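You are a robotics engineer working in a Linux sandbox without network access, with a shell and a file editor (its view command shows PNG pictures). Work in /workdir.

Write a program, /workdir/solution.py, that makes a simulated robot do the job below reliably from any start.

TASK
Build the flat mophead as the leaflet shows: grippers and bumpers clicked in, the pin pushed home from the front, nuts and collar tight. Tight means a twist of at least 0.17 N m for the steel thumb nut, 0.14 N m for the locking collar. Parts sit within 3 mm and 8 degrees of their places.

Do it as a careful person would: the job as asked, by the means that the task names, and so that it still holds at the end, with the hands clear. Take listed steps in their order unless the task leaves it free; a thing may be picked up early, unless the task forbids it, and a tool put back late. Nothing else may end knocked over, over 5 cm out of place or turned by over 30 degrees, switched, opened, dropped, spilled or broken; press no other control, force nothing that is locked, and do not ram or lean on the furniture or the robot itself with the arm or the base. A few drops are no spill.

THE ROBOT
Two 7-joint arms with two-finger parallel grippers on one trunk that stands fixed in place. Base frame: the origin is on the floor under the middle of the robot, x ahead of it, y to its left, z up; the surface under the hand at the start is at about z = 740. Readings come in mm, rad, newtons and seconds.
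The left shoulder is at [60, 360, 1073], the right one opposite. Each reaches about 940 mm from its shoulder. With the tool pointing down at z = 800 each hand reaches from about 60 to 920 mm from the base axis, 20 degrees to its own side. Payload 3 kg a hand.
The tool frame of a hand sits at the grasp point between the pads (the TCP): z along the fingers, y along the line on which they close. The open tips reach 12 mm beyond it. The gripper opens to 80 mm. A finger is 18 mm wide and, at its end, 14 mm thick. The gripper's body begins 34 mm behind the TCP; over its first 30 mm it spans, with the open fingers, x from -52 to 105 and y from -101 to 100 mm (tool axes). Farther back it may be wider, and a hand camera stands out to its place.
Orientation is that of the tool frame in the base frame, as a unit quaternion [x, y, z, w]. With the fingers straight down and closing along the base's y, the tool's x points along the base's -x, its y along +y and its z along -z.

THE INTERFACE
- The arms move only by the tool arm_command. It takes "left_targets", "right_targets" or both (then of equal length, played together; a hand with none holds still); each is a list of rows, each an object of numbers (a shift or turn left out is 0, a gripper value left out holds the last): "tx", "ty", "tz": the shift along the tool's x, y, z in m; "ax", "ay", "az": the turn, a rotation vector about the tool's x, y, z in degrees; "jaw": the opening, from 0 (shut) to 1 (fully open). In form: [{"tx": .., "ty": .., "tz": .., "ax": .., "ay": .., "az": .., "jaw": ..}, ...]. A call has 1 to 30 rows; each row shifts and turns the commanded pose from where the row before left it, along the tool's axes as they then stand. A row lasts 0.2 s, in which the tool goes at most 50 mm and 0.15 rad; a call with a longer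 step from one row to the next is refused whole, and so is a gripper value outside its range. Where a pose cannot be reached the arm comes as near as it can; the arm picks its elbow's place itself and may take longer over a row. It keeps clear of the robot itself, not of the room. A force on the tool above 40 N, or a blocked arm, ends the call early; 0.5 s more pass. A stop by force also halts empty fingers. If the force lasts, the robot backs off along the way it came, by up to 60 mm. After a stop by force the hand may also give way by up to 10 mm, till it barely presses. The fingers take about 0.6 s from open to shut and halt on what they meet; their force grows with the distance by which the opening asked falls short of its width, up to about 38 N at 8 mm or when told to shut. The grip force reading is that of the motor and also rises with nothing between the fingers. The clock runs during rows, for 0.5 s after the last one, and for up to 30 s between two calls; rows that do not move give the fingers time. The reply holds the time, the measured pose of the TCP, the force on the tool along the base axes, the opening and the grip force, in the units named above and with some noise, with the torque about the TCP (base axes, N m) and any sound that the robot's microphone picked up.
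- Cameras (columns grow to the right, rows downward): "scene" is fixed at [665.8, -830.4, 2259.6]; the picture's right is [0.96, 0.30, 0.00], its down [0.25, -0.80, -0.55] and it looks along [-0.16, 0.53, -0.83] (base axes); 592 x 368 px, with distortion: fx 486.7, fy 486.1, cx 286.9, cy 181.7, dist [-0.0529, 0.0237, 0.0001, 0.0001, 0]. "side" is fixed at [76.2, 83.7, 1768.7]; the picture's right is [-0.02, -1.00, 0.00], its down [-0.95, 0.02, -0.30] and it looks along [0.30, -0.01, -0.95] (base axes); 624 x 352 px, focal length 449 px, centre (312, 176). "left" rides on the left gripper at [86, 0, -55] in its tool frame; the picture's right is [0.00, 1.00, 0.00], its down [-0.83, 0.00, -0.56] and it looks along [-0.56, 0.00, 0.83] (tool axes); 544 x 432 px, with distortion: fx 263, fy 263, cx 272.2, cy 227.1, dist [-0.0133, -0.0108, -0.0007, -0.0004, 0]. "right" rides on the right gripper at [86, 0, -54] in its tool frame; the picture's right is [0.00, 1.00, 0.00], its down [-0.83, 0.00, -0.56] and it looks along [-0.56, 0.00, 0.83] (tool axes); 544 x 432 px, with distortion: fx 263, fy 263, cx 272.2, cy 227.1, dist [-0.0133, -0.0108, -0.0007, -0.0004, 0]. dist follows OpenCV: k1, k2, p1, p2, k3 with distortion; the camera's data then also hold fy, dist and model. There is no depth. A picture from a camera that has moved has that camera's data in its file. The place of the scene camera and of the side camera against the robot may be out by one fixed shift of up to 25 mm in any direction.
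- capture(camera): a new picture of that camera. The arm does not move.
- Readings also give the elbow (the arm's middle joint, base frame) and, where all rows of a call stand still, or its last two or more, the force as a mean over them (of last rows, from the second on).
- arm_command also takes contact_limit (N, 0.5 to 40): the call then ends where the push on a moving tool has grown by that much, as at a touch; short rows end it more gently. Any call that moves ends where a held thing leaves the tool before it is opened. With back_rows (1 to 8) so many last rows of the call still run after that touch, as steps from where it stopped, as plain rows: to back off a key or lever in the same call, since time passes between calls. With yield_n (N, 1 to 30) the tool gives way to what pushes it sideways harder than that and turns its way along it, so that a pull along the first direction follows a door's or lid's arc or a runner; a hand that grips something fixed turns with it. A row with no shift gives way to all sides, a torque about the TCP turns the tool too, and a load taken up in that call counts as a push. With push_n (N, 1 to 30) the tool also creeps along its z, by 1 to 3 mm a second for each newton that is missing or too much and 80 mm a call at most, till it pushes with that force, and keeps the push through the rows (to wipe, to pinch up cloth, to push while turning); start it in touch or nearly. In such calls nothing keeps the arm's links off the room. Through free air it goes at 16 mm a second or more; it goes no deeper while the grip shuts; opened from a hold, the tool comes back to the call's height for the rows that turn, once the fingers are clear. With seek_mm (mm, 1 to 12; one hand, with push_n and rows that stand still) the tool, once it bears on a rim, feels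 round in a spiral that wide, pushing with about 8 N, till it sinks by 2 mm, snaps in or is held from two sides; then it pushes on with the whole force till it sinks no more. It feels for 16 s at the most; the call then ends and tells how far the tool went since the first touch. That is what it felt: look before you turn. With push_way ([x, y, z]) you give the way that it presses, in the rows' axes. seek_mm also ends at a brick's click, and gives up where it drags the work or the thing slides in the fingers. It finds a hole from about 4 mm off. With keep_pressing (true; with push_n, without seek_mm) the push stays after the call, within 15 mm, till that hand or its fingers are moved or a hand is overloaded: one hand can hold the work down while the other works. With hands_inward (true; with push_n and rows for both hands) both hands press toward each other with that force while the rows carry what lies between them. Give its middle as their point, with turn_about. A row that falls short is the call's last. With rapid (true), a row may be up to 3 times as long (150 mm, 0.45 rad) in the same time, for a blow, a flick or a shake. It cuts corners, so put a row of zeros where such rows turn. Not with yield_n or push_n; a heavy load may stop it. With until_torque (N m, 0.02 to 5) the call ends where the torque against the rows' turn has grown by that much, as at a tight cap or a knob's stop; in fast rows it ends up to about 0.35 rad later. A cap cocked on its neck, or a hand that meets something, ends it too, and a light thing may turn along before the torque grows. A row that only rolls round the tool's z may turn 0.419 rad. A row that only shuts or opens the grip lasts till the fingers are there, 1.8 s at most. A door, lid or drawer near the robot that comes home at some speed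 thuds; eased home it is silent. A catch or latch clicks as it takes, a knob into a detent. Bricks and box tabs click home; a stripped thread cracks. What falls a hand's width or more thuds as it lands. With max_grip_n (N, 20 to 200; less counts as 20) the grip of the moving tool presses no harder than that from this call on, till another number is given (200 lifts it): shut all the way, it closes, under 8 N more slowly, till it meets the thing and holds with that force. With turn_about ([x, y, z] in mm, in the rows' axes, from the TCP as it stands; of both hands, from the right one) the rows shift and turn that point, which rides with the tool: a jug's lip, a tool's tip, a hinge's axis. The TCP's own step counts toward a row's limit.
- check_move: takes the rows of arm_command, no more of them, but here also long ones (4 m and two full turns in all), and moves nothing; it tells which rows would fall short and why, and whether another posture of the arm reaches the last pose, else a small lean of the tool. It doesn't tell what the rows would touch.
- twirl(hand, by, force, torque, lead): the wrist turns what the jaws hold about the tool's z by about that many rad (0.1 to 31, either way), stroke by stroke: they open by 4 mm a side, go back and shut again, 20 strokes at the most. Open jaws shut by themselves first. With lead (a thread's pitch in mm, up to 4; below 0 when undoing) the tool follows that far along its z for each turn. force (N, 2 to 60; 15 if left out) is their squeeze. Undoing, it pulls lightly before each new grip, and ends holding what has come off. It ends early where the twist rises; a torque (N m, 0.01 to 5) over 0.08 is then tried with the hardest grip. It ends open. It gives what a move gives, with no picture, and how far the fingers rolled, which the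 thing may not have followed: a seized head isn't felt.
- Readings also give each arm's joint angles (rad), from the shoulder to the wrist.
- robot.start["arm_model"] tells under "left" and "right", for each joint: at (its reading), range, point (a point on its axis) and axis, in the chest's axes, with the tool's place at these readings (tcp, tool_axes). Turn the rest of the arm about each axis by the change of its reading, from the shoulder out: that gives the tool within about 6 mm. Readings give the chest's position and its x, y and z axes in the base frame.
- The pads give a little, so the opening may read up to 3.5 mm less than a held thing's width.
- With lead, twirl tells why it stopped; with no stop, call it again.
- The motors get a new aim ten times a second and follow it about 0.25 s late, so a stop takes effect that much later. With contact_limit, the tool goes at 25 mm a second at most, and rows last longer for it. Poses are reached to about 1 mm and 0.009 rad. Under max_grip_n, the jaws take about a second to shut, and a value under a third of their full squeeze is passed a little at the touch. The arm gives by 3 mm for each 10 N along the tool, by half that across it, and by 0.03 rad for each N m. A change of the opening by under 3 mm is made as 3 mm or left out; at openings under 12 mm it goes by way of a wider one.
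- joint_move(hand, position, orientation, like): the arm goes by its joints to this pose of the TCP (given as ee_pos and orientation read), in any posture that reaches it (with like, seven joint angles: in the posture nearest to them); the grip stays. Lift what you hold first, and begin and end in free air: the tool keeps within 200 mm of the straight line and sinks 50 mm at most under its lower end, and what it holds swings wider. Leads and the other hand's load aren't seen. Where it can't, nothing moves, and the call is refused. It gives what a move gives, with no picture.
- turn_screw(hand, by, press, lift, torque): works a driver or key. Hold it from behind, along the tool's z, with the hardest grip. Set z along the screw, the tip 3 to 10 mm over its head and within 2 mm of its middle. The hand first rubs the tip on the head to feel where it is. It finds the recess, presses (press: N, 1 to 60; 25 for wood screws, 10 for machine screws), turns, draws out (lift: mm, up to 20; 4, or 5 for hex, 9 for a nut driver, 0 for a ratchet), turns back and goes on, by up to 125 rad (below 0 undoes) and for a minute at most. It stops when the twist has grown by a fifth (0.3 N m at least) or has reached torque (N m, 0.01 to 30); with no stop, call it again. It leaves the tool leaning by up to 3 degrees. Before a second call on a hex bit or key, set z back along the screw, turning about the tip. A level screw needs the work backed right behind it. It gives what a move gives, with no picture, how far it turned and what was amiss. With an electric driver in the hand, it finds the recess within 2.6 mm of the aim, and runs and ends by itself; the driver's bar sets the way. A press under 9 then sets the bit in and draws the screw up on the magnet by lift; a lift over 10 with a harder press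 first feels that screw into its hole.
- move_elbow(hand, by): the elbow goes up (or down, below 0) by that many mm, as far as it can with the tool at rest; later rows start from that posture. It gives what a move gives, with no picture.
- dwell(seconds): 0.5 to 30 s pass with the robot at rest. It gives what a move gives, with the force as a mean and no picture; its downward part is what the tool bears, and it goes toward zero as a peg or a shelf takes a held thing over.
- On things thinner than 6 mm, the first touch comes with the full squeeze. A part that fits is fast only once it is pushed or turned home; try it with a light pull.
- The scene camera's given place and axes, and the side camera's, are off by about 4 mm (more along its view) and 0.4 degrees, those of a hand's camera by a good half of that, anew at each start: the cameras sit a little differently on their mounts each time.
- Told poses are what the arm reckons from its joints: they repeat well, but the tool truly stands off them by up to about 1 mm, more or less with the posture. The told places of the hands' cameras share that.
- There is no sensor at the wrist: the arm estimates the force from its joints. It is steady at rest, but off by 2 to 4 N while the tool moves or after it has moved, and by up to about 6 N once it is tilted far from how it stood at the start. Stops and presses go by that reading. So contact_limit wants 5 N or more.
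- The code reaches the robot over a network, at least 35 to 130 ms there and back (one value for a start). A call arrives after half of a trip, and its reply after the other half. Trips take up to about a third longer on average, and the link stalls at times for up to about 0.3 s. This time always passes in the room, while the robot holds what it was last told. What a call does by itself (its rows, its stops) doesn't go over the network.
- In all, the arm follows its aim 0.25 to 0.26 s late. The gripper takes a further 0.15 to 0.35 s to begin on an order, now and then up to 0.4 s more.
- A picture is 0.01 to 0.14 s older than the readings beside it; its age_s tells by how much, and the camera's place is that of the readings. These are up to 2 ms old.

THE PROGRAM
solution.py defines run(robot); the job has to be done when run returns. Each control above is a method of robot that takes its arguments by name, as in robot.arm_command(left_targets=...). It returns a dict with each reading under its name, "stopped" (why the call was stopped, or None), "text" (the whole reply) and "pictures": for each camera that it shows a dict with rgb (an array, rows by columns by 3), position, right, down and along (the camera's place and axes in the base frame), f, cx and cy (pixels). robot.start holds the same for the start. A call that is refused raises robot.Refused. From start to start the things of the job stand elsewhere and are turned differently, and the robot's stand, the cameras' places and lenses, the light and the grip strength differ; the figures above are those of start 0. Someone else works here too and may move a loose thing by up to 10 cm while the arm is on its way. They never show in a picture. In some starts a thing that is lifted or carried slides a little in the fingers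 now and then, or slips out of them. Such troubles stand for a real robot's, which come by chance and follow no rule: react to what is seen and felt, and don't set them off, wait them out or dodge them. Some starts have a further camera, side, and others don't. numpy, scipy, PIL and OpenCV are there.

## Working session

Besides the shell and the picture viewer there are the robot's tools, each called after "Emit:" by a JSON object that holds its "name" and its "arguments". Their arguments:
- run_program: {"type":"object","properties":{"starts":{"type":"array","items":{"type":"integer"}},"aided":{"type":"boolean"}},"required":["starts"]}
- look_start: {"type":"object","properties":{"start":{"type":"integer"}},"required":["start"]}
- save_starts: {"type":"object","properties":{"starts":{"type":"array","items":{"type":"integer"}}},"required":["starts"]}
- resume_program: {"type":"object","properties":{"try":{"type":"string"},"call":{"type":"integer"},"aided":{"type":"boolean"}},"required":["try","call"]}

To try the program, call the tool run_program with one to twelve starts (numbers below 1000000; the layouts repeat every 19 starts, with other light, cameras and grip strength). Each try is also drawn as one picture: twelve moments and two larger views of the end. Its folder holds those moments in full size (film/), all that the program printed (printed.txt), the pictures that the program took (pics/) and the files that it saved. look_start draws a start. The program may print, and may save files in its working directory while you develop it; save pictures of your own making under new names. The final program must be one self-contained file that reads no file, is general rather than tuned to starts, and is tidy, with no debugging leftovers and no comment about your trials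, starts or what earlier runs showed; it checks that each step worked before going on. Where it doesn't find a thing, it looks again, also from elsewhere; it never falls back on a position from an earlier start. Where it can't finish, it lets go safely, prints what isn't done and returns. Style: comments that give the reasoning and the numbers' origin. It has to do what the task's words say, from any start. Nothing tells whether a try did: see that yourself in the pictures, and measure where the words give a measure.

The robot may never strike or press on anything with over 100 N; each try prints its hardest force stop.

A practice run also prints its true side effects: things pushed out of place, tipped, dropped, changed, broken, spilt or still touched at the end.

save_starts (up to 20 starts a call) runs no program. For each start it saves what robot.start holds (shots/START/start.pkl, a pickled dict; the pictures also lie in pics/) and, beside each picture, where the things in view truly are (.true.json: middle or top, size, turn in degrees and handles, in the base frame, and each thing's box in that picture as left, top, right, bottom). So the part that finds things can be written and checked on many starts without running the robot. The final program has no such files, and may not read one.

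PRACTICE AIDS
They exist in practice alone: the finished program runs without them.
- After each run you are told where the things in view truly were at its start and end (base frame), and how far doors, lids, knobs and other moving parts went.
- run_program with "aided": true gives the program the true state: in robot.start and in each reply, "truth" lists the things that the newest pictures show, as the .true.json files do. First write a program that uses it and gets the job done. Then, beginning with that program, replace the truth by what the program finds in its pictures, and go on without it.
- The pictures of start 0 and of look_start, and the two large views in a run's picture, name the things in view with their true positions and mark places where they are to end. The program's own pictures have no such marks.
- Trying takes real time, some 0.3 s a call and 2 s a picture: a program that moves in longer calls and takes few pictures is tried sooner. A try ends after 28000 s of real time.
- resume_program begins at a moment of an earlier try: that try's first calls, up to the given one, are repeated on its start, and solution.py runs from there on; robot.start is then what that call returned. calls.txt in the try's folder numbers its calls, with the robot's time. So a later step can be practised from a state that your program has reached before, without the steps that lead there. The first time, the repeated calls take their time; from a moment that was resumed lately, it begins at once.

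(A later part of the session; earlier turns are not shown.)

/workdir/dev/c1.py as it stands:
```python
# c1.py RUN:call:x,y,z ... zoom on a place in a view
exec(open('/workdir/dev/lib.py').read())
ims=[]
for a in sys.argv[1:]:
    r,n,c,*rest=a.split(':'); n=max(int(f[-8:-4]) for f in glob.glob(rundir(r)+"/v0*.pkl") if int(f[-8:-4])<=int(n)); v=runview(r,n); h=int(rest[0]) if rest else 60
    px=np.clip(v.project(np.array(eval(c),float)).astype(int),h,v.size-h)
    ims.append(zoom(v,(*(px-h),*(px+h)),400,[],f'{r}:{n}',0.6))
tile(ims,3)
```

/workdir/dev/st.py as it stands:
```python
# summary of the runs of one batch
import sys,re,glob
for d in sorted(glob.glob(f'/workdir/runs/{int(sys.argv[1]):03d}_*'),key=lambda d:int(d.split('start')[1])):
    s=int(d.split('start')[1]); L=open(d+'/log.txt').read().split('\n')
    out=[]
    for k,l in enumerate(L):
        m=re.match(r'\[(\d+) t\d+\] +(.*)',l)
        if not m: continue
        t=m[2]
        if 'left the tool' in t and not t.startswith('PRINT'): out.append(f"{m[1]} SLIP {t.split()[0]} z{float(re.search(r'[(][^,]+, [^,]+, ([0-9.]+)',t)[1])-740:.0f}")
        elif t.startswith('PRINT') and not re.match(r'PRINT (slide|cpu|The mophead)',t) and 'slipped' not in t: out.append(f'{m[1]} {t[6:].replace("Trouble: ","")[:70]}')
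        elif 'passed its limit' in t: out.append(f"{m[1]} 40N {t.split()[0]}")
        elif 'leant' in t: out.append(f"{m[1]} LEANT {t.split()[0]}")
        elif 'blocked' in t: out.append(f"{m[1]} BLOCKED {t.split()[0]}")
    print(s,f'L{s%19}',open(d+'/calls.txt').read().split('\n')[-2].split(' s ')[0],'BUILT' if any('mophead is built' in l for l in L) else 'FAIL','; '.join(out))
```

Emit:
{"name": "run_program", "arguments": {"starts": [179,180,181,182,183,184,185,186,187,188,189,190]}}

```text
start 179: the program ran to its end; ended at 1181 s after 511 calls; force stops 0; side effects: none; picture: runs/053_start179/film.png
truly, at the start (base frame, mm): bare mop frame middle [615.0, 56.0, 766.0], turned -85.0 degrees; saddle clamp middle [488.0, 155.0, 748.0], turned -80.0 degrees; saddle clamp middle [755.0, 115.0, 748.0], turned -167.0 degrees; swivel fork middle [766.0, 222.0, 762.0], turned 116.0 degrees; pole socket middle [599.0, -389.0, 788.0], turned -129.0 degrees; pivot pin middle [499.0, 1.0, 747.0], turned 129.0 degrees; cloth gripper middle [535.0, 380.0, 747.0], turned 81.0 degrees; cloth gripper middle [473.0, 353.0, 747.0], turned 80.0 degrees; cloth gripper middle [739.0, 408.0, 747.0], turned -18.0 degrees; cloth gripper middle [568.0, 284.0, 747.0], turned 64.0 degrees; end bumper middle [758.0, 351.0, 748.0], turned -79.0 degrees; steel thumb nut middle [462.0, -204.0, 747.0], turned 55.0 degrees; end bumper middle [712.0, -253.0, 748.0], turned -104.0 degrees; steel thumb nut middle [542.0, -241.0, 747.0], turned -119.0 degrees; locking collar middle [747.0, 5.0, 751.0], turned 76.0 degrees; pin rest middle [492.0, 60.0, 747.0], turned -90.0 degrees
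truly, at the end (base frame, mm): bare mop frame middle [608.0, 55.0, 766.0], turned -83.0 degrees; saddle clamp middle [615.0, 3.0, 766.0], turned -83.0 degrees; saddle clamp middle [602.0, 107.0, 766.0], turned 97.0 degrees; swivel fork middle [608.0, 55.0, 772.0], turned 97.0 degrees; pole socket middle [608.0, 55.0, 816.0], turned -83.0 degrees; pivot pin middle [601.0, 54.0, 784.0], turned -82.0 degrees; cloth gripper middle [648.0, -65.0, 758.0], turned 75.0 degrees; cloth gripper middle [600.0, -71.0, 758.0], turned 86.0 degrees; cloth gripper middle [616.0, 181.0, 758.0], turned -9.0 degrees; cloth gripper middle [568.0, 175.0, 758.0], turned 86.0 degrees; end bumper middle [585.0, 229.0, 758.0], turned -82.0 degrees; steel thumb nut middle [616.0, -9.0, 781.0], turned 72.0 degrees; end bumper middle [631.0, -120.0, 758.0], turned -83.0 degrees; steel thumb nut middle [600.0, 118.0, 781.0], turned -85.0 degrees; locking collar middle [608.0, 55.0, 857.0], turned 23.0 degrees; socket stand middle [620.0, -230.0, 751.0], turned -90.0 degrees
[170] slide bumper [-0.18  0.02  2.4 ] [ 0.13 -0.32 -0.06]
[237] slide clamp [-0.33  0.03 -0.23] [-0.01 -1.78 -0.11]
[239] slide clamp [-0.05 -0.03  0.52] [-0.01  1.43  0.09]
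[427] slide pin [ 0.92 -0.02 -0.18] [-0.24 -5.58  0.25]
[511] The mophead is built.
[511] cpu 58 pics 105

start 180: the program ran to its end; ended at 1222 s after 570 calls; force stops 0; side effects: none; picture: runs/053_start180/film.png
truly, at the start (base frame, mm): bare mop frame middle [552.0, 10.0, 766.0], turned -90.0 degrees; saddle clamp middle [411.0, 160.0, 748.0], turned -124.0 degrees; saddle clamp middle [419.0, -56.0, 748.0], turned 9.0 degrees; swivel fork middle [570.0, 420.0, 762.0], turned -28.0 degrees; pole socket middle [449.0, -137.0, 788.0], turned -21.0 degrees; pivot pin middle [426.0, 37.0, 748.0], turned -23.0 degrees; cloth gripper middle [433.0, 345.0, 747.0], turned 63.0 degrees; cloth gripper middle [446.0, 270.0, 747.0], turned 88.0 degrees; cloth gripper middle [498.0, 347.0, 747.0], turned 92.0 degrees; cloth gripper middle [577.0, 257.0, 747.0], turned -10.0 degrees; end bumper middle [663.0, 204.0, 748.0], turned -126.0 degrees; steel thumb nut middle [500.0, -265.0, 747.0], turned 76.0 degrees; end bumper middle [680.0, -290.0, 748.0], turned -68.0 degrees; steel thumb nut middle [453.0, -310.0, 747.0], turned 114.0 degrees; locking collar middle [669.0, -99.0, 751.0], turned -134.0 degrees; pin rest middle [406.0, 60.0, 747.0], turned -83.0 degrees
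truly, at the end (base frame, mm): bare mop frame middle [552.0, 10.0, 766.0], turned -91.0 degrees; saddle clamp middle [553.0, 61.0, 766.0], turned 89.0 degrees; saddle clamp middle [551.0, -41.0, 766.0], turned -91.0 degrees; swivel fork middle [552.0, 10.0, 772.0], turned -91.0 degrees; pole socket middle [552.0, 10.0, 816.0], turned -91.0 degrees; pivot pin middle [545.0, 10.0, 784.0], turned -90.0 degrees; cloth gripper middle [526.0, -114.0, 758.0], turned -28.0 degrees; cloth gripper middle [574.0, -114.0, 758.0], turned 100.0 degrees; cloth gripper middle [529.0, 134.0, 758.0], turned 61.0 degrees; cloth gripper middle [577.0, 134.0, 758.0], turned 7.0 degrees; end bumper middle [554.0, 186.0, 758.0], turned -91.0 degrees; steel thumb nut middle [551.0, -54.0, 781.0], turned 118.0 degrees; end bumper middle [549.0, -166.0, 758.0], turned 90.0 degrees; steel thumb nut middle [552.0, 74.0, 781.0], turned 143.0 degrees; locking collar middle [552.0, 10.0, 857.0], turned -76.0 degrees; socket stand middle [570.0, -280.0, 751.0], turned -90.0 degrees
[184] Trouble in fitting the fork: the fork is not where it was.
[523] slide collar [ 0.08 -0.02  0.6 ] [-0.06 -2.28 -0.  ]
[570] The mophead is built.
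[570] cpu 79 pics 124

start 181: the program ran to its end; ended at 1275 s after 579 calls; force stops 0; side effects: none; picture: runs/053_start181/film.png
truly, at the start (base frame, mm): bare mop frame middle [585.0, 36.0, 766.0], turned -90.0 degrees; saddle clamp middle [456.0, 208.0, 748.0], turned -14.0 degrees; saddle clamp middle [448.0, -125.0, 748.0], turned -107.0 degrees; swivel fork middle [459.0, 295.0, 762.0], turned -70.0 degrees; pole socket middle [708.0, 46.0, 788.0], turned 76.0 degrees; pivot pin middle [478.0, 1.0, 748.0], turned -167.0 degrees; cloth gripper middle [593.0, 389.0, 747.0], turned 94.0 degrees; cloth gripper middle [528.0, 275.0, 747.0], turned 96.0 degrees; cloth gripper middle [668.0, 213.0, 747.0], turned 73.0 degrees; cloth gripper middle [622.0, 289.0, 747.0], turned 91.0 degrees; end bumper middle [782.0, 257.0, 748.0], turned -68.0 degrees; steel thumb nut middle [456.0, -257.0, 747.0], turned 144.0 degrees; end bumper middle [740.0, -207.0, 748.0], turned -90.0 degrees; steel thumb nut middle [540.0, -242.0, 747.0], turned 33.0 degrees; locking collar middle [696.0, -83.0, 751.0], turned -51.0 degrees; socket stand middle [620.0, -280.0, 751.0], turned -90.0 degrees
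truly, at the end (base frame, mm): bare mop frame middle [577.0, 37.0, 766.0], turned -91.0 degrees; saddle clamp middle [578.0, 88.0, 766.0], turned 89.0 degrees; saddle clamp middle [576.0, -15.0, 766.0], turned -91.0 degrees; swivel fork middle [578.0, 37.0, 772.0], turned -91.0 degrees; pole socket middle [578.0, 37.0, 816.0], turned 89.0 degrees; pivot pin middle [571.0, 37.0, 784.0], turned -92.0 degrees; cloth gripper middle [604.0, 160.0, 758.0], turned 94.0 degrees; cloth gripper middle [556.0, 161.0, 758.0], turned 110.0 degrees; cloth gripper middle [551.0, -87.0, 758.0], turned 40.0 degrees; cloth gripper middle [599.0, -88.0, 758.0], turned 90.0 degrees; end bumper middle [581.0, 213.0, 758.0], turned -91.0 degrees; steel thumb nut middle [579.0, 101.0, 781.0], turned 155.0 degrees; end bumper middle [574.0, -139.0, 758.0], turned -91.0 degrees; steel thumb nut middle [576.0, -27.0, 781.0], turned 45.0 degrees; locking collar middle [578.0, 37.0, 857.0], turned -37.0 degrees; socket stand middle [620.0, -280.0, 751.0], turned -90.0 degrees
[184] Trouble in fitting bumper 2: the bumper is not where it was.
[579] The mophead is built.
[579] cpu 80 pics 124

start 182: the program ran to its end; ended at 1128 s after 508 calls; force stops 0; side effects: none; picture: runs/053_start182/film.png
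truly, at the start (base frame, mm): bare mop frame middle [500.0, 8.0, 766.0], turned -86.0 degrees; saddle clamp middle [613.0, 186.0, 748.0], turned 28.0 degrees; saddle clamp middle [605.0, 82.0, 748.0], turned -60.0 degrees; swivel fork middle [552.0, 406.0, 762.0], turned 141.0 degrees; pole socket middle [658.0, -37.0, 788.0], turned -1.0 degrees; pivot pin middle [388.0, -49.0, 747.0], turned 113.0 degrees; cloth gripper middle [377.0, 309.0, 747.0], turned 91.0 degrees; cloth gripper middle [393.0, 174.0, 747.0], turned 121.0 degrees; cloth gripper middle [456.0, 340.0, 747.0], turned 116.0 degrees; cloth gripper middle [454.0, 268.0, 747.0], turned 112.0 degrees; end bumper middle [600.0, 313.0, 748.0], turned -91.0 degrees; steel thumb nut middle [400.0, -122.0, 747.0], turned 97.0 degrees; end bumper middle [625.0, -303.0, 748.0], turned -105.0 degrees; steel thumb nut middle [416.0, -343.0, 747.0], turned 142.0 degrees; locking collar middle [654.0, -103.0, 751.0], turned 97.0 degrees; pin rest middle [392.0, 10.0, 747.0], turned -90.0 degrees
truly, at the end (base frame, mm): bare mop frame middle [502.0, 9.0, 766.0], turned -86.0 degrees; saddle clamp middle [506.0, -43.0, 766.0], turned -86.0 degrees; saddle clamp middle [498.0, 59.0, 766.0], turned 94.0 degrees; swivel fork middle [503.0, 9.0, 772.0], turned 94.0 degrees; pole socket middle [503.0, 9.0, 816.0], turned -86.0 degrees; pivot pin middle [495.0, 8.0, 784.0], turned -85.0 degrees; cloth gripper middle [488.0, -117.0, 758.0], turned 20.0 degrees; cloth gripper middle [535.0, -113.0, 758.0], turned 63.0 degrees; cloth gripper middle [469.0, 130.0, 758.0], turned 105.0 degrees; cloth gripper middle [517.0, 134.0, 758.0], turned 127.0 degrees; end bumper middle [489.0, 184.0, 758.0], turned -85.0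 degrees; steel thumb nut middle [507.0, -55.0, 781.0], turned 98.0 degrees; end bumper middle [515.0, -167.0, 758.0], turned -86.0 degrees; steel thumb nut middle [497.0, 72.0, 781.0], turned 174.0 degrees; locking collar middle [503.0, 9.0, 857.0], turned 165.0 degrees; socket stand middle [520.0, -280.0, 751.0], turned -90.0 degrees
[508] The mophead is built.
[508] cpu 69 pics 104

start 183: the program ran to its end; ended at 1156 s after 502 calls; force stops 0; side effects: none; picture: runs/053_start183/film.png
truly, at the start (base frame, mm): bare mop frame middle [522.0, -10.0, 766.0], turned -91.0 degrees; saddle clamp middle [464.0, 411.0, 748.0], turned -77.0 degrees; saddle clamp middle [354.0, 135.0, 748.0], turned 90.0 degrees; swivel fork middle [414.0, 125.0, 762.0], turned -112.0 degrees; pole socket middle [334.0, -74.0, 788.0], turned -136.0 degrees; pivot pin middle [403.0, -10.0, 751.0], turned -88.0 degrees; cloth gripper middle [370.0, 208.0, 747.0], turned 110.0 degrees; cloth gripper middle [394.0, 276.0, 747.0], turned 51.0 degrees; cloth gripper middle [625.0, 252.0, 747.0], turned 82.0 degrees; cloth gripper middle [516.0, 325.0, 747.0], turned 96.0 degrees; end bumper middle [679.0, 327.0, 748.0], turned 3.0 degrees; steel thumb nut middle [336.0, -171.0, 747.0], turned 88.0 degrees; end bumper middle [697.0, -272.0, 748.0], turned -97.0 degrees; steel thumb nut middle [461.0, -345.0, 747.0], turned 22.0 degrees; locking collar middle [626.0, -65.0, 751.0], turned 104.0 degrees; socket stand middle [520.0, -280.0, 751.0], turned -90.0 degrees
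truly, at the end (base frame, mm): bare mop frame middle [524.0, -5.0, 766.0], turned -92.0 degrees; saddle clamp middle [526.0, 46.0, 766.0], turned 88.0 degrees; saddle clamp middle [522.0, -57.0, 766.0], turned -91.0 degrees; swivel fork middle [524.0, -5.0, 772.0], turned -92.0 degrees; pole socket middle [525.0, -4.0, 816.0], turned -92.0 degrees; pivot pin middle [517.0, -4.0, 784.0], turned -92.0 degrees; cloth gripper middle [496.0, -128.0, 757.0], turned 49.0 degrees; cloth gripper middle [544.0, -130.0, 758.0], turned 64.0 degrees; cloth gripper middle [504.0, 120.0, 758.0], turned 50.0 degrees; cloth gripper middle [552.0, 118.0, 758.0], turned 96.0 degrees; end bumper middle [530.0, 171.0, 758.0], turned 88.0 degrees; steel thumb nut middle [526.0, 59.0, 781.0], turned -157.0 degrees; end bumper middle [518.0, -181.0, 758.0], turned -92.0 degrees; steel thumb nut middle [522.0, -69.0, 781.0], turned 48.0 degrees; locking collar middle [525.0, -4.0, 857.0], turned 177.0 degrees; socket stand middle [520.0, -280.0, 751.0], turned -90.0 degrees
[502] The mophead is built.
[502] cpu 78 pics 104

start 184: the program ran to its end; ended at 1203 s after 541 calls; force stops 1, the hardest at 40 N; side effects: none; picture: runs/053_start184/film.png
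truly, at the start (base frame, mm): bare mop frame middle [599.0, -12.0, 766.0], turned -94.0 degrees; saddle clamp middle [479.0, 151.0, 748.0], turned 82.0 degrees; saddle clamp middle [652.0, -389.0, 748.0], turned -151.0 degrees; swivel fork middle [714.0, 72.0, 762.0], turned 112.0 degrees; pole socket middle [475.0, -314.0, 788.0], turned 11.0 degrees; pivot pin middle [506.0, -44.0, 747.0], turned -6.0 degrees; cloth gripper middle [546.0, 386.0, 747.0], turned 81.0 degrees; cloth gripper middle [578.0, 217.0, 747.0], turned 70.0 degrees; cloth gripper middle [473.0, 321.0, 747.0], turned 123.0 degrees; cloth gripper middle [602.0, 343.0, 747.0], turned 98.0 degrees; end bumper middle [699.0, 289.0, 748.0], turned -125.0 degrees; steel thumb nut middle [503.0, -142.0, 747.0], turned -110.0 degrees; end bumper middle [797.0, -262.0, 748.0], turned -74.0 degrees; steel thumb nut middle [545.0, -342.0, 747.0], turned 113.0 degrees; locking collar middle [702.0, -100.0, 751.0], turned 52.0 degrees; socket stand middle [620.0, -280.0, 751.0], turned -90.0 degrees
truly, at the end (base frame, mm): bare mop frame middle [605.0, -10.0, 766.0], turned -94.0 degrees; saddle clamp middle [609.0, 41.0, 766.0], turned 86.0 degrees; saddle clamp middle [602.0, -61.0, 766.0], turned -95.0 degrees; swivel fork middle [606.0, -10.0, 772.0], turned 86.0 degrees; pole socket middle [606.0, -10.0, 816.0], turned 84.0 degrees; pivot pin middle [599.0, -9.0, 783.0], turned -95.0 degrees; cloth gripper middle [572.0, -132.0, 758.0], turned 76.0 degrees; cloth gripper middle [639.0, 112.0, 758.0], turned 80.0 degrees; cloth gripper middle [620.0, -135.0, 758.0], turned 117.0 degrees; cloth gripper middle [591.0, 116.0, 758.0], turned 95.0 degrees; end bumper middle [619.0, 166.0, 758.0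], turned -94.0 degrees; steel thumb nut middle [600.0, -74.0, 781.0], turned -72.0 degrees; end bumper middle [592.0, -185.0, 758.0], turned -94.0 degrees; steel thumb nut middle [610.0, 54.0, 781.0], turned 61.0 degrees; locking collar middle [606.0, -10.0, 857.0], turned 16.0 degrees; socket stand middle [620.0, -280.0, 751.0], turned -90.0 degrees
[541] The mophead is built.
[541] cpu 60 pics 110

start 185: the program ran to its end; ended at 1331 s after 605 calls; force stops 0; side effects: none; picture: runs/053_start185/film.png
truly, at the start (base frame, mm): bare mop frame middle [653.0, 64.0, 766.0], turned -95.0 degrees; saddle clamp middle [788.0, 124.0, 748.0], turned 84.0 degrees; saddle clamp middle [802.0, -324.0, 748.0], turned -104.0 degrees; swivel fork middle [793.0, 206.0, 762.0], turned -145.0 degrees; pole socket middle [588.0, -181.0, 761.0], turned 93.0 degrees; pivot pin middle [543.0, -46.0, 751.0], turned -89.0 degrees; cloth gripper middle [548.0, 393.0, 747.0], turned 105.0 degrees; cloth gripper middle [542.0, 260.0, 747.0], turned 105.0 degrees; cloth gripper middle [701.0, 422.0, 747.0], turned 99.0 degrees; cloth gripper middle [621.0, 304.0, 747.0], turned 75.0 degrees; end bumper middle [807.0, 331.0, 748.0], turned -83.0 degrees; steel thumb nut middle [543.0, -184.0, 747.0], turned 113.0 degrees; end bumper middle [838.0, -216.0, 748.0], turned -90.0 degrees; steel thumb nut middle [629.0, -289.0, 747.0], turned 60.0 degrees; locking collar middle [801.0, -15.0, 751.0], turned -170.0 degrees; socket stand middle [673.0, -196.0, 751.0], turned -75.0 degrees
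truly, at the end (base frame, mm): bare mop frame middle [659.0, 61.0, 766.0], turned -94.0 degrees; saddle clamp middle [663.0, 113.0, 766.0], turned 86.0 degrees; saddle clamp middle [655.0, 9.0, 766.0], turned -94.0 degrees; swivel fork middle [659.0, 61.0, 772.0], turned 86.0 degrees; pole socket middle [659.0, 61.0, 816.0], turned -94.0 degrees; pivot pin middle [652.0, 62.0, 784.0], turned -95.0 degrees; cloth gripper middle [644.0, 186.0, 758.0], turned 100.0 degrees; cloth gripper middle [692.0, 183.0, 758.0], turned 116.0 degrees; cloth gripper middle [674.0, -64.0, 758.0], turned 96.0 degrees; cloth gripper middle [626.0, -61.0, 758.0], turned 72.0 degrees; end bumper middle [671.0, 237.0, 758.0], turned -94.0 degrees; steel thumb nut middle [664.0, 125.0, 781.0], turned -120.0 degrees; end bumper middle [647.0, -115.0, 758.0], turned -94.0 degrees; steel thumb nut middle [655.0, -3.0, 781.0], turned 8.0 degrees; locking collar middle [659.0, 61.0, 857.0], turned -129.0 degrees; socket stand middle [673.0, -196.0, 751.0], turned -75.0 degrees
[605] The mophead is built.
[605] cpu 386 pics 127

start 186: the program ran to its end; ended at 1236 s after 569 calls; force stops 1, the hardest at 40 N; side effects: none; picture: runs/053_start186/film.png
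truly, at the start (base frame, mm): bare mop frame middle [649.0, 88.0, 766.0], turned -95.0 degrees; saddle clamp middle [726.0, 422.0, 748.0], turned -155.0 degrees; saddle clamp middle [579.0, -151.0, 748.0], turned -9.0 degrees; swivel fork middle [516.0, -24.0, 762.0], turned -60.0 degrees; pole socket middle [811.0, -142.0, 788.0], turned -15.0 degrees; pivot pin middle [511.0, 131.0, 751.0], turned -124.0 degrees; cloth gripper middle [705.0, 326.0, 747.0], turned -88.0 degrees; cloth gripper middle [520.0, 335.0, 747.0], turned 15.0 degrees; cloth gripper middle [615.0, 383.0, 747.0], turned 101.0 degrees; cloth gripper middle [749.0, 260.0, 747.0], turned 79.0 degrees; end bumper middle [802.0, 347.0, 748.0], turned -72.0 degrees; steel thumb nut middle [682.0, -144.0, 747.0], turned 55.0 degrees; end bumper middle [759.0, -265.0, 748.0], turned -96.0 degrees; steel thumb nut middle [553.0, -282.0, 747.0], turned -2.0 degrees; locking collar middle [754.0, -55.0, 751.0], turned 55.0 degrees; socket stand middle [670.0, -230.0, 751.0], turned -90.0 degrees
truly, at the end (base frame, mm): bare mop frame middle [648.0, 86.0, 766.0], turned -96.0 degrees; saddle clamp middle [653.0, 137.0, 766.0], turned 84.0 degrees; saddle clamp middle [642.0, 35.0, 766.0], turned -96.0 degrees; swivel fork middle [648.0, 86.0, 772.0], turned -96.0 degrees; pole socket middle [648.0, 86.0, 816.0], turned 84.0 degrees; pivot pin middle [641.0, 87.0, 784.0], turned -95.0 degrees; cloth gripper middle [612.0, -35.0, 758.0], turned -93.0 degrees; cloth gripper middle [637.0, 212.0, 757.0], turned 9.0 degrees; cloth gripper middle [685.0, 207.0, 758.0], turned 95.0 degrees; cloth gripper middle [660.0, -40.0, 757.0], turned 61.0 degrees; end bumper middle [666.0, 261.0, 758.0], turned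 -96.0 degrees; steel thumb nut middle [655.0, 150.0, 781.0], turned -1.0 degrees; end bumper middle [630.0, -89.0, 758.0], turned -96.0 degrees; steel thumb nut middle [642.0, 22.0, 781.0], turned -3.0 degrees; locking collar middle [648.0, 86.0, 857.0], turned 64.0 degrees; pin rest middle [511.0, 132.0, 747.0], turned -123.0 degrees
[238] Trouble in fitting clamp 2: the clamp has shifted far in the fingers.
[569] The mophead is built.
[569] cpu 117 pics 122

start 187: the program ran to its end; ended at 1187 s after 561 calls; force stops 0; side effects: none; picture: runs/053_start187/film.png
truly, at the start (base frame, mm): bare mop frame middle [624.0, 92.0, 766.0], turned -80.0 degrees; saddle clamp middle [793.0, 446.0, 748.0], turned 168.0 degrees; saddle clamp middle [480.0, -82.0, 748.0], turned 22.0 degrees; swivel fork middle [755.0, 150.0, 762.0], turned 76.0 degrees; pole socket middle [720.0, -343.0, 788.0], turned -102.0 degrees; pivot pin middle [477.0, 70.0, 748.0], turned -45.0 degrees; cloth gripper middle [477.0, 311.0, 747.0], turned 73.0 degrees; cloth gripper middle [466.0, 230.0, 747.0], turned 91.0 degrees; cloth gripper middle [530.0, 399.0, 747.0], turned 103.0 degrees; cloth gripper middle [607.0, 360.0, 747.0], turned 117.0 degrees; end bumper middle [697.0, 359.0, 748.0], turned -84.0 degrees; steel thumb nut middle [548.0, -224.0, 747.0], turned 75.0 degrees; end bumper middle [743.0, -223.0, 748.0], turned -47.0 degrees; steel thumb nut middle [568.0, -341.0, 747.0], turned 38.0 degrees; locking collar middle [758.0, -1.0, 751.0], turned 84.0 degrees; pin rest middle [493.0, 101.0, 747.0], turned -90.0 degrees
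truly, at the end (base frame, mm): bare mop frame middle [615.0, 95.0, 766.0], turned -81.0 degrees; saddle clamp middle [607.0, 145.0, 766.0], turned 99.0 degrees; saddle clamp middle [623.0, 44.0, 766.0], turned -82.0 degrees; swivel fork middle [615.0, 95.0, 772.0], turned 99.0 degrees; pole socket middle [615.0, 95.0, 816.0], turned -83.0 degrees; pivot pin middle [608.0, 93.0, 784.0], turned -82.0 degrees; cloth gripper middle [657.0, -24.0, 758.0], turned 81.0 degrees; cloth gripper middle [620.0, 221.0, 758.0], turned 113.0 degrees; cloth gripper middle [572.0, 214.0, 758.0], turned 111.0 degrees; cloth gripper middle [609.0, -32.0, 758.0], turned 110.0 degrees; end bumper middle [588.0, 269.0, 758.0], turned -81.0 degrees; steel thumb nut middle [605.0, 158.0, 781.0], turned 112.0 degrees; end bumper middle [641.0, -79.0, 758.0], turned -81.0 degrees; steel thumb nut middle [624.0, 31.0, 781.0], turned 75.0 degrees; locking collar middle [615.0, 95.0, 857.0], turned -151.0 degrees; socket stand middle [620.0, -230.0, 751.0], turned -90.0 degrees
[229] slide clamp [-0.09 -0.03  2.95] [ 0.13  0.15 -0.32]
[463] Trouble in fitting the collar: the collar is not where it was.
[561] The mophead is built.
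[561] cpu 65 pics 121

start 188: the program ran to its end; ended at 1175 s after 531 calls; force stops 0; side effects: none; picture: runs/053_start188/film.png
truly, at the start (base frame, mm): bare mop frame middle [645.0, 10.0, 766.0], turned 91.0 degrees; saddle clamp middle [531.0, -124.0, 748.0], turned 86.0 degrees; saddle clamp middle [796.0, -1.0, 748.0], turned 72.0 degrees; swivel fork middle [816.0, 177.0, 762.0], turned 103.0 degrees; pole socket middle [501.0, -206.0, 788.0], turned 89.0 degrees; pivot pin middle [510.0, -9.0, 751.0], turned -98.0 degrees; cloth gripper middle [505.0, 218.0, 747.0], turned 55.0 degrees; cloth gripper middle [566.0, 331.0, 747.0], turned -117.0 degrees; cloth gripper middle [681.0, 334.0, 747.0], turned 4.0 degrees; cloth gripper middle [741.0, 236.0, 747.0], turned 61.0 degrees; end bumper middle [799.0, 303.0, 748.0], turned 113.0 degrees; steel thumb nut middle [593.0, -225.0, 747.0], turned 53.0 degrees; end bumper middle [781.0, -291.0, 748.0], turned -113.0 degrees; steel thumb nut middle [507.0, -306.0, 747.0], turned 95.0 degrees; locking collar middle [764.0, -79.0, 751.0], turned 72.0 degrees; socket stand middle [670.0, -280.0, 751.0], turned -90.0 degrees
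truly, at the end (base frame, mm): bare mop frame middle [640.0, 10.0, 766.0], turned 90.0 degrees; saddle clamp middle [641.0, 62.0, 766.0], turned 90.0 degrees; saddle clamp middle [641.0, -40.0, 766.0], turned -90.0 degrees; swivel fork middle [641.0, 10.0, 772.0], turned 90.0 degrees; pole socket middle [641.0, 10.0, 816.0], turned 90.0 degrees; pivot pin middle [634.0, 10.0, 784.0], turned -91.0 degrees; cloth gripper middle [617.0, 135.0, 758.0], turned 71.0 degrees; cloth gripper middle [664.0, -114.0, 758.0], turned -118.0 degrees; cloth gripper middle [665.0, 134.0, 758.0], turned 4.0 degrees; cloth gripper middle [616.0, -113.0, 758.0], turned 91.0 degrees; end bumper middle [641.0, 186.0, 758.0], turned 90.0 degrees; steel thumb nut middle [640.0, 74.0, 781.0], turned 4.0 degrees; end bumper middle [640.0, -166.0, 758.0], turned -90.0 degrees; steel thumb nut middle [640.0, -54.0, 781.0], turned 104.0 degrees; locking collar middle [641.0, 10.0, 857.0], turned 88.0 degrees; socket stand middle [670.0, -280.0, 751.0], turned -90.0 degrees
[531] The mophead is built.
[531] cpu 60 pics 108

start 189: the program ran to its end; ended at 1159 s after 511 calls; force stops 0; side effects: none; picture: runs/053_start189/film.png
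truly, at the start (base frame, mm): bare mop frame middle [658.0, 20.0, 766.0], turned -90.0 degrees; saddle clamp middle [670.0, 409.0, 748.0], turned 143.0 degrees; saddle clamp middle [803.0, -17.0, 748.0], turned 153.0 degrees; swivel fork middle [765.0, 134.0, 762.0], turned -47.0 degrees; pole socket middle [685.0, -362.0, 788.0], turned -117.0 degrees; pivot pin middle [559.0, -81.0, 747.0], turned 51.0 degrees; cloth gripper middle [524.0, 339.0, 747.0], turned -173.0 degrees; cloth gripper middle [544.0, 225.0, 747.0], turned 59.0 degrees; cloth gripper middle [699.0, 270.0, 747.0], turned 108.0 degrees; cloth gripper middle [769.0, 230.0, 747.0], turned 67.0 degrees; end bumper middle [741.0, 328.0, 748.0], turned -95.0 degrees; steel thumb nut middle [604.0, -218.0, 747.0], turned 57.0 degrees; end bumper middle [750.0, -215.0, 748.0], turned -96.0 degrees; steel thumb nut middle [548.0, -317.0, 747.0], turned 62.0 degrees; locking collar middle [804.0, -84.0, 751.0], turned -108.0 degrees; socket stand middle [670.0, -280.0, 751.0], turned -90.0 degrees
truly, at the end (base frame, mm): bare mop frame middle [662.0, 17.0, 766.0], turned -88.0 degrees; saddle clamp middle [661.0, 68.0, 766.0], turned 92.0 degrees; saddle clamp middle [663.0, -34.0, 766.0], turned -88.0 degrees; swivel fork middle [662.0, 17.0, 772.0], turned -88.0 degrees; pole socket middle [662.0, 17.0, 816.0], turned -88.0 degrees; pivot pin middle [655.0, 17.0, 784.0], turned -88.0 degrees; cloth gripper middle [634.0, 140.0, 758.0], turned -171.0 degrees; cloth gripper middle [682.0, 141.0, 758.0], turned 74.0 degrees; cloth gripper middle [689.0, -107.0, 758.0], turned 125.0 degrees; cloth gripper middle [641.0, -108.0, 758.0], turned 83.0 degrees; end bumper middle [657.0, 193.0, 758.0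], turned -88.0 degrees; steel thumb nut middle [660.0, 81.0, 781.0], turned 40.0 degrees; end bumper middle [667.0, -159.0, 758.0], turned -89.0 degrees; steel thumb nut middle [664.0, -47.0, 781.0], turned 91.0 degrees; locking collar middle [662.0, 17.0, 857.0], turned -63.0 degrees; socket stand middle [670.0, -280.0, 751.0], turned -90.0 degrees
[322] slide nut [ 0.23 -0.   -0.05] [-0.1  -4.92  0.  ]
[424] slide pin [0.11 0.06 1.22] [-0.19 -7.77  0.07]
[511] The mophead is built.
[511] cpu 60 pics 104

start 190: the program ran to its end; ended at 1339 s after 601 calls; force stops 0; side effects: none; picture: runs/053_start190/film.png
truly, at the start (base frame, mm): bare mop frame middle [453.0, 61.0, 766.0], turned -91.0 degrees; saddle clamp middle [315.0, 389.0, 748.0], turned 39.0 degrees; saddle clamp middle [305.0, 249.0, 748.0], turned 17.0 degrees; swivel fork middle [318.0, 138.0, 762.0], turned -41.0 degrees; pole socket middle [361.0, -133.0, 788.0], turned 131.0 degrees; pivot pin middle [331.0, -73.0, 747.0], turned 109.0 degrees; cloth gripper middle [394.0, 444.0, 747.0], turned 74.0 degrees; cloth gripper middle [376.0, 315.0, 747.0], turned 101.0 degrees; cloth gripper middle [312.0, 329.0, 747.0], turned -178.0 degrees; cloth gripper middle [458.0, 347.0, 747.0], turned 117.0 degrees; end bumper middle [553.0, 332.0, 748.0], turned 123.0 degrees; steel thumb nut middle [402.0, -190.0, 747.0], turned 62.0 degrees; end bumper middle [586.0, -251.0, 748.0], turned -95.0 degrees; steel thumb nut middle [468.0, -308.0, 747.0], turned -82.0 degrees; locking collar middle [545.0, -37.0, 751.0], turned 72.0 degrees; socket stand middle [470.0, -230.0, 751.0], turned -90.0 degrees
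truly, at the end (base frame, mm): bare mop frame middle [446.0, 66.0, 766.0], turned -90.0 degrees; saddle clamp middle [447.0, 118.0, 766.0], turned 89.0 degrees; saddle clamp middle [445.0, 15.0, 766.0], turned -90.0 degrees; swivel fork middle [446.0, 66.0, 772.0], turned -90.0 degrees; pole socket middle [446.0, 65.0, 816.0], turned 90.0 degrees; pivot pin middle [439.0, 66.0, 784.0], turned -90.0 degrees; cloth gripper middle [423.0, 190.0, 758.0], turned 58.0 degrees; cloth gripper middle [422.0, -58.0, 758.0], turned 26.0 degrees; cloth gripper middle [470.0, -58.0, 758.0], turned -178.0 degrees; cloth gripper middle [471.0, 190.0, 758.0], turned 118.0 degrees; end bumper middle [447.0, 242.0, 758.0], turned 90.0 degrees; steel thumb nut middle [447.0, 130.0, 781.0], turned -31.0 degrees; end bumper middle [445.0, -110.0, 758.0], turned 90.0 degrees; steel thumb nut middle [446.0, 2.0, 781.0], turned -54.0 degrees; locking collar middle [446.0, 65.0, 857.0], turned 57.0 degrees; socket stand middle [470.0, -230.0, 751.0], turned -90.0 degrees
[396] slide socket [-0.71  0.11 -0.19] [-0.67 -0.79  0.62]
[412] slide socket [-0.04  0.15 -0.19] [ 0.35 -1.85  0.27]
[418] Trouble in fitting the socket: the socket does not go in.
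[601] The mophead is built.
[601] cpu 225 pics 125
```

```bash
cd /workdir && export OMP_NUM_THREADS=1; python3 dev/st.py 53 | cut -c1-230; python3 dev/lg.py 53/190 385 425 '^(?!.*(survey|fix|try_routes|STEP|refit_frame)).*$' 170 | head -70
```

```text
179 L8 511 1180.8 BUILT 
180 L9 570 1221.5 BUILT 184 Trouble in fitting the fork: the fork is not where it was.
181 L10 579 1275.1 BUILT 184 Trouble in fitting bumper 2: the bumper is not where it was.
182 L11 508 1127.5 BUILT 
183 L12 502 1155.5 BUILT 
184 L13 541 1203.0 BUILT 70 40N lower<mount
185 L14 596 1331.1 BUILT 
186 L15 569 1235.9 BUILT 151 40N lower<mount; 238 Trouble in fitting clamp 2: the clamp has shifted far in the fingers.
187 L16 561 1187.2 BUILT 463 Trouble in fitting the collar: the collar is not where it was.
188 L17 531 1174.6 BUILT 
189 L18 511 1158.9 BUILT 
190 L0 601 1339.1 BUILT 418 Trouble in fitting the socket: the socket does not go in.
385 FIT refit socket (360.8 -133.9 740.2 -48.7 0.0) 0.93 n 110 d [ 0.05 -0.01 0.18 0 0 0.13]
385 FIT refit socket (360.8 -133.9 740.2 -48.7 0.0) 0.94 n 110 d [ 0.04 -0.02 0.19 0 0 0.13]
385 FIT refit socket (360.8 -133.9 740.2 -48.4 0.0) 0.94 n 111 d [ 0.04 -0.01 0.2 0 0 -29.52]
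385 FIT refit socket (360.6 -133.8 740.2 -22.4 0.0) 0.74 n 111 d [-0.14 0.05 0.24 0 0 -3.56]
385 FIT refit socket (360.6 -133.7 740.3 9.3 0.0) 0.68 n 119 d [-0.15 0.2 0.31 0 0 -1.87]
385 FIT refit socket (360.5 -133.7 740.3 10.3 0.0) 0.67 n 119 d [-0.15 0.23 0.32 0 0 -0.82]
385 FIT refit socket (362.8 -132.0 740.2 6.4 0.0) 0.18 n 117 d [-1.54 1.33 -0.07 0 0 -2.83]
385 FIT refit socket (357.9 -133.9 740.3 10.0 0.0) 0.14 n 117 d [ 1.36 0.21 0.02 0 0 0.77]
385 FIT refit socket (360.5 -133.6 740.4 8.4 0.0) 0.69 n 117 d [-0.03 -3.92 0.11 0 0 -0.87]
385 FIT refit socket (360.6 -133.7 740.3 8.8 0.0) 0.68 n 118 d [0 4. 0.02 0 0 -0.46]
385 FIT refit socket (360.5 -133.6 740.4 11.2 0.0) 0.67 n 119 d [-0.03 0.09 0.05 0 0 -6.03]
385 FIT refit socket (360.6 -133.7 740.3 2.5 0.0) 0.68 n 116 d [0 -0.01 0.02 0 0 1.21]
385 FIT refit socket (362.8 -132.0 740.2 6.4 0.0) 0.18 n 117 d [-1.54 1.33 -0.07 0 0 -2.83]
385 FIT refit socket (357.9 -133.9 740.3 10.0 0.0) 0.14 n 117 d [ 1.36 0.21 0.02 0 0 0.77]
385 FIT refit socket (360.5 -133.6 740.4 8.4 0.0) 0.69 n 117 d [-0.03 -3.92 0.11 0 0 -0.87]
385 FIT refit socket (360.6 -133.7 740.3 8.8 0.0) 0.68 n 118 d [0 4. 0.02 0 0 -0.46]
385 FIT refit socket (360.5 -133.6 740.4 11.2 0.0) 0.67 n 119 d [-0.03 0.09 0.05 0 0 -6.03]
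385 FIT refit socket (360.6 -133.7 740.3 2.5 0.0) 0.68 n 116 d [0 -0.01 0.02 0 0 1.21]
385 FIT refit socket (360.6 -133.8 740.2 43.3 0.0) 0.63 n 124 d [-0.03 0.17 0.25 0 0 2.13]
385 FIT refit socket (360.6 -133.8 740.2 43.3 0.0) 0.63 n 124 d [-0.04 0.14 0.22 0 0 2.15]
385 FIT refit socket (362.5 -131.6 740.4 38.2 0.0) 0.14 n 125 d [-1.14 0.23 0.16 0 0 -5.02]
385 FIT refit socket (359.1 -137.2 740.2 48.0 0.0) 0.18 n 127 d [ 0.5 -1.49 -0.08 0 0 4.74]
385 FIT refit socket (360.5 -133.7 740.3 44.9 0.0) 0.63 n 124 d [ 0 -3.9 0.07 0 0 1.66]
385 FIT refit socket (360.6 -133.8 740.2 44.9 0.0) 0.62 n 124 d [0 3.95 -0.03 0 0 1.64]
385 FIT refit socket (360.5 -133.7 740.4 47.6 0.0) 0.62 n 128 d [ 0.02 0.1 0.11 0 0 -3.66]
385 FIT refit socket (360.6 -133.7 740.3 33.7 0.0) 0.60 n 129 d [-0.01 0.06 0.04 0 0 -1.56]
385 FIT refit socket (362.5 -131.6 740.4 38.2 0.0) 0.14 n 125 d [-1.14 0.23 0.16 0 0 -5.02]
385 FIT refit socket (359.1 -137.2 740.2 48.0 0.0) 0.18 n 127 d [ 0.5 -1.49 -0.08 0 0 4.74]
385 FIT refit socket (360.5 -133.7 740.3 44.9 0.0) 0.63 n 124 d [ 0 -3.9 0.07 0 0 1.66]
385 FIT refit socket (360.6 -133.8 740.2 44.9 0.0) 0.62 n 124 d [0 3.95 -0.03 0 0 1.64]
385 FIT refit socket (360.5 -133.7 740.4 47.6 0.0) 0.62 n 128 d [ 0.02 0.1 0.11 0 0 -3.66]
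385 FIT refit socket (360.6 -133.7 740.3 33.7 0.0) 0.60 n 129 d [-0.01 0.06 0.04 0 0 -1.56]
385 FIT refit socket (360.6 -133.7 740.3 72.9 0.0) 0.68 n 118 d [ 0.1 0.23 0.32 0 0 1.73]
385 FIT refit socket (360.6 -133.7 740.4 72.7 0.0) 0.69 n 117 d [ 0.1 0.23 0.35 0 0 1.55]
385 FIT refit socket (361.5 -130.8 740.6 71.5 0.0) 0.16 n 116 d [-0.9 -0.01 0.3 0 0 -1.19]
385 FIT refit socket (359.1 -136.0 740.2 76.1 0.0) 0.13 n 119 d [ 1.39 0.68 -0.12 0 0 3.46]
385 FIT refit socket (360.5 -133.6 740.4 73.0 0.0) 0.69 n 118 d [ 0.04 -3.93 0.03 0 0 0.31]
385 FIT refit socket (360.6 -133.7 740.3 73.4 0.0) 0.68 n 118 d [ 0 3.99 -0.04 0 0 0.68]
385 FIT refit socket (360.5 -133.7 740.4 79.5 0.0) 0.67 n 116 d [ 0.02 0.02 0.01 0 0 -1.16]
385 FIT refit socket (360.6 -133.7 740.4 72.0 0.0) 0.69 n 116 d [ 0.01 0.02 0.04 0 0 7.33]
385 FIT refit socket (361.5 -130.8 740.6 71.5 0.0) 0.16 n 116 d [-0.9 -0.01 0.3 0 0 -1.19]
385 FIT refit socket (359.1 -136.0 740.2 76.1 0.0) 0.13 n 119 d [ 1.39 0.68 -0.12 0 0 3.46]
385 FIT refit socket (360.5 -133.6 740.4 73.0 0.0) 0.69 n 118 d [ 0.04 -3.93 0.03 0 0 0.31]
385 FIT refit socket (360.6 -133.7 740.3 73.4 0.0) 0.68 n 118 d [ 0 3.99 -0.04 0 0 0.68]
385 FIT refit socket (360.5 -133.7 740.4 79.5 0.0) 0.67 n 116 d [ 0.02 0.02 0.01 0 0 -1.16]
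385 FIT refit socket (360.6 -133.7 740.4 72.0 0.0) 0.69 n 116 d [ 0.01 0.02 0.04 0 0 7.33]
385 FIT refit socket (360.8 -134.0 740.1 130.8 0.0) 0.92 n 111 d [-0.08 0 0.12 0 0 29.68]
385 FIT refit socket (360.7 -133.8 740.3 104.9 0.0) 0.75 n 112 d [ 0.08 0.06 0.26 0 0 3.76]
386 take L 2 (360.3 -134.1 841.9 -48.5 0.3) F[ 0.8 -0.3 -0.1] w43.2
387 take L 8 {cl: 8} (361.3 -134.3 812.7 -48.8 0.3) F[ 0.6 -0.9 0.4] w43.2
388 shut L 1 (361.4 -134.3 812.9 -48.8 0.3) F[ 0.7 -0.6 0.4] w31.4
389 FIT measure_grip socket (360.8 -133.3 740.6 -47.2 0.0) 0.88 n 112 d [-0.42 -0.64 0.6 0 0 1.53]
389 FIT measure_grip socket (360.8 -133.4 740.6 -47.2 0.0) 0.88 n 112 d [-0.4 -0.64 0.59 0 0 1.51]
389 FIT sight_load held (361.4 -133.5 812.8 -49.1 0.6) 0.91 n 163 d [ 0.58 0.09 -0.13 0.19 -0.6 0.26]
389 FIT sight_load held (361.4 -133.5 812.8 -49.1 0.6) 0.91 n 162 d [ 0.58 0.09 -0.13 0.19 -0.6 0.26]
390 grip L 2 (361.5 -133.9 838.7 -48.8 0.3) F[ 0.2 -1. -1.1] w31.4
394 FIT sight_load held (446.5 63.3 911.3 -92.1 1.0) 0.72 n 157 d [-0.97 0.21 0.28 -0.63 -0.33 0.57]
394 FIT sight_load held (446.5 63.5 911.4 -92.2 1.0) 0.73 n 158 d [-0.77 0.18 0.2 -0.64 -0.46 0.59]
394 FIT sight_load held (446.5 63.4 911.4 -92.5 1.0) 0.73 n 157 d [-3.05 0.08 0.05 0.08 -0.1 0.36]
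394 FIT sight_load held (446.4 63.3 911.6 -92.5 0.9) 0.70 n 157 d [ 2.8 0 -0.2 0 0.21 0.33]
394 FIT sight_load held (446.6 64.1 909.9 -92.5 1.9) 0.60 n 159 d [ 0.58 0.09 -1.49 0.07 -1.21 0.35]
394 FIT sight_load held (446.4 64.2 914.1 -92.6 0.8) 0.68 n 157 d [0.64 0 0.33 0.14 0.75 0.47]
394 FIT sight_load held (446.5 63.0 911.2 -92.5 0.9) 0.73 n 157 d [-0.47 0.07 0.14 0.05 -4.81 0.38]
394 FIT sight_load held (446.5 63.3 911.3 -92.5 1.0) 0.73 n 157 d [-0.17 0.07 0.1 0.09 4.96 0.36]
394 FIT sight_load held (446.5 63.4 911.4 -92.5 1.0) 0.73 n 157 d [-3.05 0.08 0.05 0.08 -0.1 0.36]
394 FIT sight_load held (446.4 63.3 911.6 -92.5 0.9) 0.70 n 157 d [ 2.8 0 -0.2 0 0.21 0.33]
394 FIT sight_load held (446.6 64.1 909.9 -92.5 1.9) 0.60 n 159 d [ 0.58 0.09 -1.49 0.07 -1.21 0.35]
394 FIT sight_load held (446.4 64.2 914.1 -92.6 0.8) 0.68 n 157 d [0.64 0 0.33 0.14 0.75 0.47]
394 FIT sight_load held (446.5 63.0 911.2 -92.5 0.9) 0.73 n 157 d [-0.47 0.07 0.14 0.05 -4.81 0.38]
394 FIT sight_load held (446.5 63.3 911.3 -92.5 1.0) 0.73 n 157 d [-0.17 0.07 0.1 0.09 4.96 0.36]
```

```bash
cd /workdir && export OMP_NUM_THREADS=1; python3 dev/lg.py 53/190 390 482 '^(?!.*(survey|fix|try_routes|STEP|refit_frame|FIT refit|sight_load|park)).*$' 150 | head -70; python3 dev/c1.py 53/190:389:361,-134,780:110 53/190:394:446,63,830:110 53/190:396:446,63,810:110 53/190:404:446,63,810:110 53/190:412:446,63,810:110 53/190:475:446,63,810:110
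```

```text
390 grip L 2 (361.5 -133.9 838.7 -48.8 0.3) F[ 0.2 -1. -1.1] w31.4
394 FIT seat_by_base fork (445.6 64.5 749.8 -90.3 0.2) 0.94 n 89 d [ 0.19 2.38 -0.18 -0.21 -0.01 0.59]
395 mount L 2 (446.1 62.8 876.9 -92.1 0.3) F[-0.3 -0.4 0.2] w31.4
396 PRINT slide socket [-0.71 0.11 -0.19] [-0.67 -0.79 0.62]
396 FIT seat_by_base fork (445.1 64.7 749.7 -90.6 0.3) 0.91 n 74 d [ 0.06 1.91 -0.32 -0.34 0 0.29]
397 lower L 3 (445.6 65.1 870.3 -91.6 0.5) F[ 0.1 -1.5 0.9] w31.4
398 lower L 23 {cl: 5} (445.4 65.0 867.9 -91.6 0.5) F[ 0.1 -1.7 1.4] w31.4 STOP5 touch
399 lower L 8 {push_n: 8} (445.9 64.0 867.5 -91.6 0.9) F[ 0.3 -0.2 7.8] w31.4
400 lower L 1 (444.8 64.9 867.6 -91.6 0.9) F[ 0.7 -2.1 1.5] w31.4
401 lower L 8 {push_n: 8 seek_mm: 4} (445.7 65.0 867.4 -92.7 0.9) F[-0.4 -1.3 7.3] w31.4 went: [0.5 0.2 -0.4]
402 mount L 3 {cl: 10} (445.4 65.4 872.8 -91.6 0.9) F[ 0.6 -1.6 -0.9] w31.4
403 mount L 2 (445.5 64.2 877.1 -91.6 0.9) F[ 1.3 -1.6 -1.4] w31.4
404 FIT seat_by_base fork (445.3 64.6 749.9 -90.1 0.2) 0.85 n 65 d [ 0.28 0.07 -0.12 0.19 0 -0.02]
405 lower L 3 (446.0 64.1 870.3 -91.1 0.6) F[ 1.7 -2.2 -0.3] w31.4
406 lower L 23 {cl: 5} (445.9 64.0 867.5 -91.1 0.6) F[ 1.6 -2.6 1.5] w31.4 STOP4 touch
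407 lower L 8 {push_n: 8} (446.2 64.2 867.3 -91.1 0.6) F[ 0.7 -2.9 7.5] w31.4
408 lower L 1 (446.2 64.3 867.4 -91.1 0.6) F[ 1.6 -2.5 1.6] w31.4
409 lower L 8 {push_n: 8 seek_mm: 4} (446.1 64.7 867.0 -91.6 0.6) F[ 0.3 -2.7 6.4] w31.0 went: [-0.4 0.6 -0.1]
410 mount L 3 {cl: 10} (445.2 66.6 873.3 -91.1 0.5) F[-0.2 -1.4 -2.3] w31.0
411 mount L 2 (445.7 64.0 877.1 -91.1 1.1) F[-0.2 -0.9 -1.3] w31.0
412 PRINT slide socket [-0.04 0.15 -0.19] [ 0.35 -1.85 0.27]
412 FIT seat_by_base fork (445.7 64.5 749.7 -90.2 0.2) 0.89 n 71 d [ 0.26 -0.35 -0.31 0.15 0.01 -0.41]
413 lower L 3 (445.5 63.2 869.4 -90.6 2.5) F[-1.2 -0.6 -0.2] w31.0
414 lower L 23 {cl: 5} (446.0 64.2 867.5 -90.6 2.5) F[-1.2 -0.6 0.4] w31.0 STOP4 touch
415 lower L 8 {push_n: 8} (446.0 63.6 867.4 -90.6 2.4) F[-0.3 0.2 6.8] w31.0
416 lower L 1 (446.0 63.5 867.5 -90.6 2.5) F[-0.7 -0.5 2.4] w31.0
417 lower L 8 {push_n: 8 seek_mm: 4} (446.6 63.9 867.0 -91.1 2.6) F[-2. -0.5 8.5] w31.0 went: [0.8 0.2 -0.2]
418 mount L 3 {cl: 10} (446.5 64.1 873.4 -91.0 2.6) F[ 0.3 -1.2 -1.7] w31.0
418 PRINT Trouble in fitting the socket: the socket does not go in.
419 stand_clear L 1 {cl: 15} (446.5 64.1 873.3 -91.0 2.6) F[ 0.3 -1.2 -1.5] w31.0
423 set_down L 30 {cl: 6} (568.0 211.8 812.6 -60.4 2.6) F[ 0.3 -0.1 1. ] w31.0 STOP26 touch
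424 let_go L 1 (568.0 212.8 811.7 -60.4 2.6) F[ 0.3 -0.5 1.3] w40.9
425 stand_clear L 1 (568.1 212.8 811.6 -60.4 2.6) F[ 0.4 -0.5 1.3] w46.9
426 stand_clear L 2 (567.7 212.4 862.0 -60.4 2.5) F[ 0.6 -0.4 -2.4] w46.9
460 SURVEY frame (446.5 65.1 740.0 -90.3 0.0) leaf (650.0 27.5 740.0 -91.5 0.0) ((257.5) (-447.5) (562.5)) {1: (587.5)} [(collar (546.4 -38.4 740.0 0.0 0.
460 PLAN socket (socket (0.2) left grasp (566.9 211.6 812.0 -72.2 0.0) w 31.7 seat (0.0 0.0 28.5 -0.0 0.0) tool (446.5 65.1 840.5 -90.3 0.0) tipped False 
463 approach L 1 (566.6 211.9 928.1 -72.3 0.4) F[ 0.2 -1.4 -0.5] w43.9
465 approach L 3 (566.5 210.5 856.8 -69.6 0.3) F[-0.2 -1.4 0.4] w43.9
467 take L 2 (565.7 211.3 841.8 -69.6 0.5) F[ 0.6 -1. 0.7] w43.9
468 take L 8 {cl: 8} (566.4 211.1 812.3 -70.0 0.1) F[-0.1 -1.2 1.7] w43.9
469 shut L 1 (566.5 211.1 811.8 -70.0 0.2) F[-0.7 -1.3 0.9] w31.4
470 FIT measure_grip socket (566.4 211.4 740.5 -69.6 0.0) 0.92 n 108 d [-0.16 0.3 0.53 0 0 0.31]
470 FIT measure_grip socket (566.4 211.3 740.5 -69.6 0.0) 0.91 n 108 d [-0.14 0.29 0.52 0 0 0.29]
471 grip L 2 (566.3 210.9 838.8 -70.0 0.2) F[ 0.5 -1.2 -1.6] w31.4
473 FIT seat_by_base fork (445.9 64.4 749.8 -90.3 0.2) 1.00 n 88 d [ 0.25 0.84 -0.16 0.22 0 -0.03]
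474 mount L 2 (446.0 65.3 876.2 -90.9 0.6) F[-0.3 -1.4 0.9] w31.4
475 FIT seat_by_base fork (445.7 64.6 749.8 -90.3 0.2) 0.92 n 64 d [ 0.23 0.34 -0.18 0.19 0 -0.2 ]
476 lower L 3 (446.1 64.0 869.7 -90.9 0.4) F[ 0 -1.5 1.4] w31.4
477 lower L 23 {cl: 5} (446.0 64.2 840.0 -90.9 0.3) F[ 0.3 -0.3 0.7] w31.4 STOP23 touch
478 let_go L 1 (445.8 63.7 840.0 -90.9 0.3) F[ 0.4 -1.1 -0.3] w41.6
479 mount L 7 (445.9 63.9 889.6 -90.9 0.3) F[-0.7 -1.2 -0.2] w41.6
480 FIT inspect socket (445.9 64.7 768.6 -89.4 0.1) 0.83 n 98 d [ 0.15 0.75 0.13 -0.06 -0.04 0.71]
480 PLAN pin (pin (6.9) right grasp (347.1 -69.1 754.5 17.8 0.0) w 13.5 seat (0.0 -14.4 44.0 90.0 0.0) tool (500.8 -312.6 754.5 -0.0 2.9) tipped False (33
```

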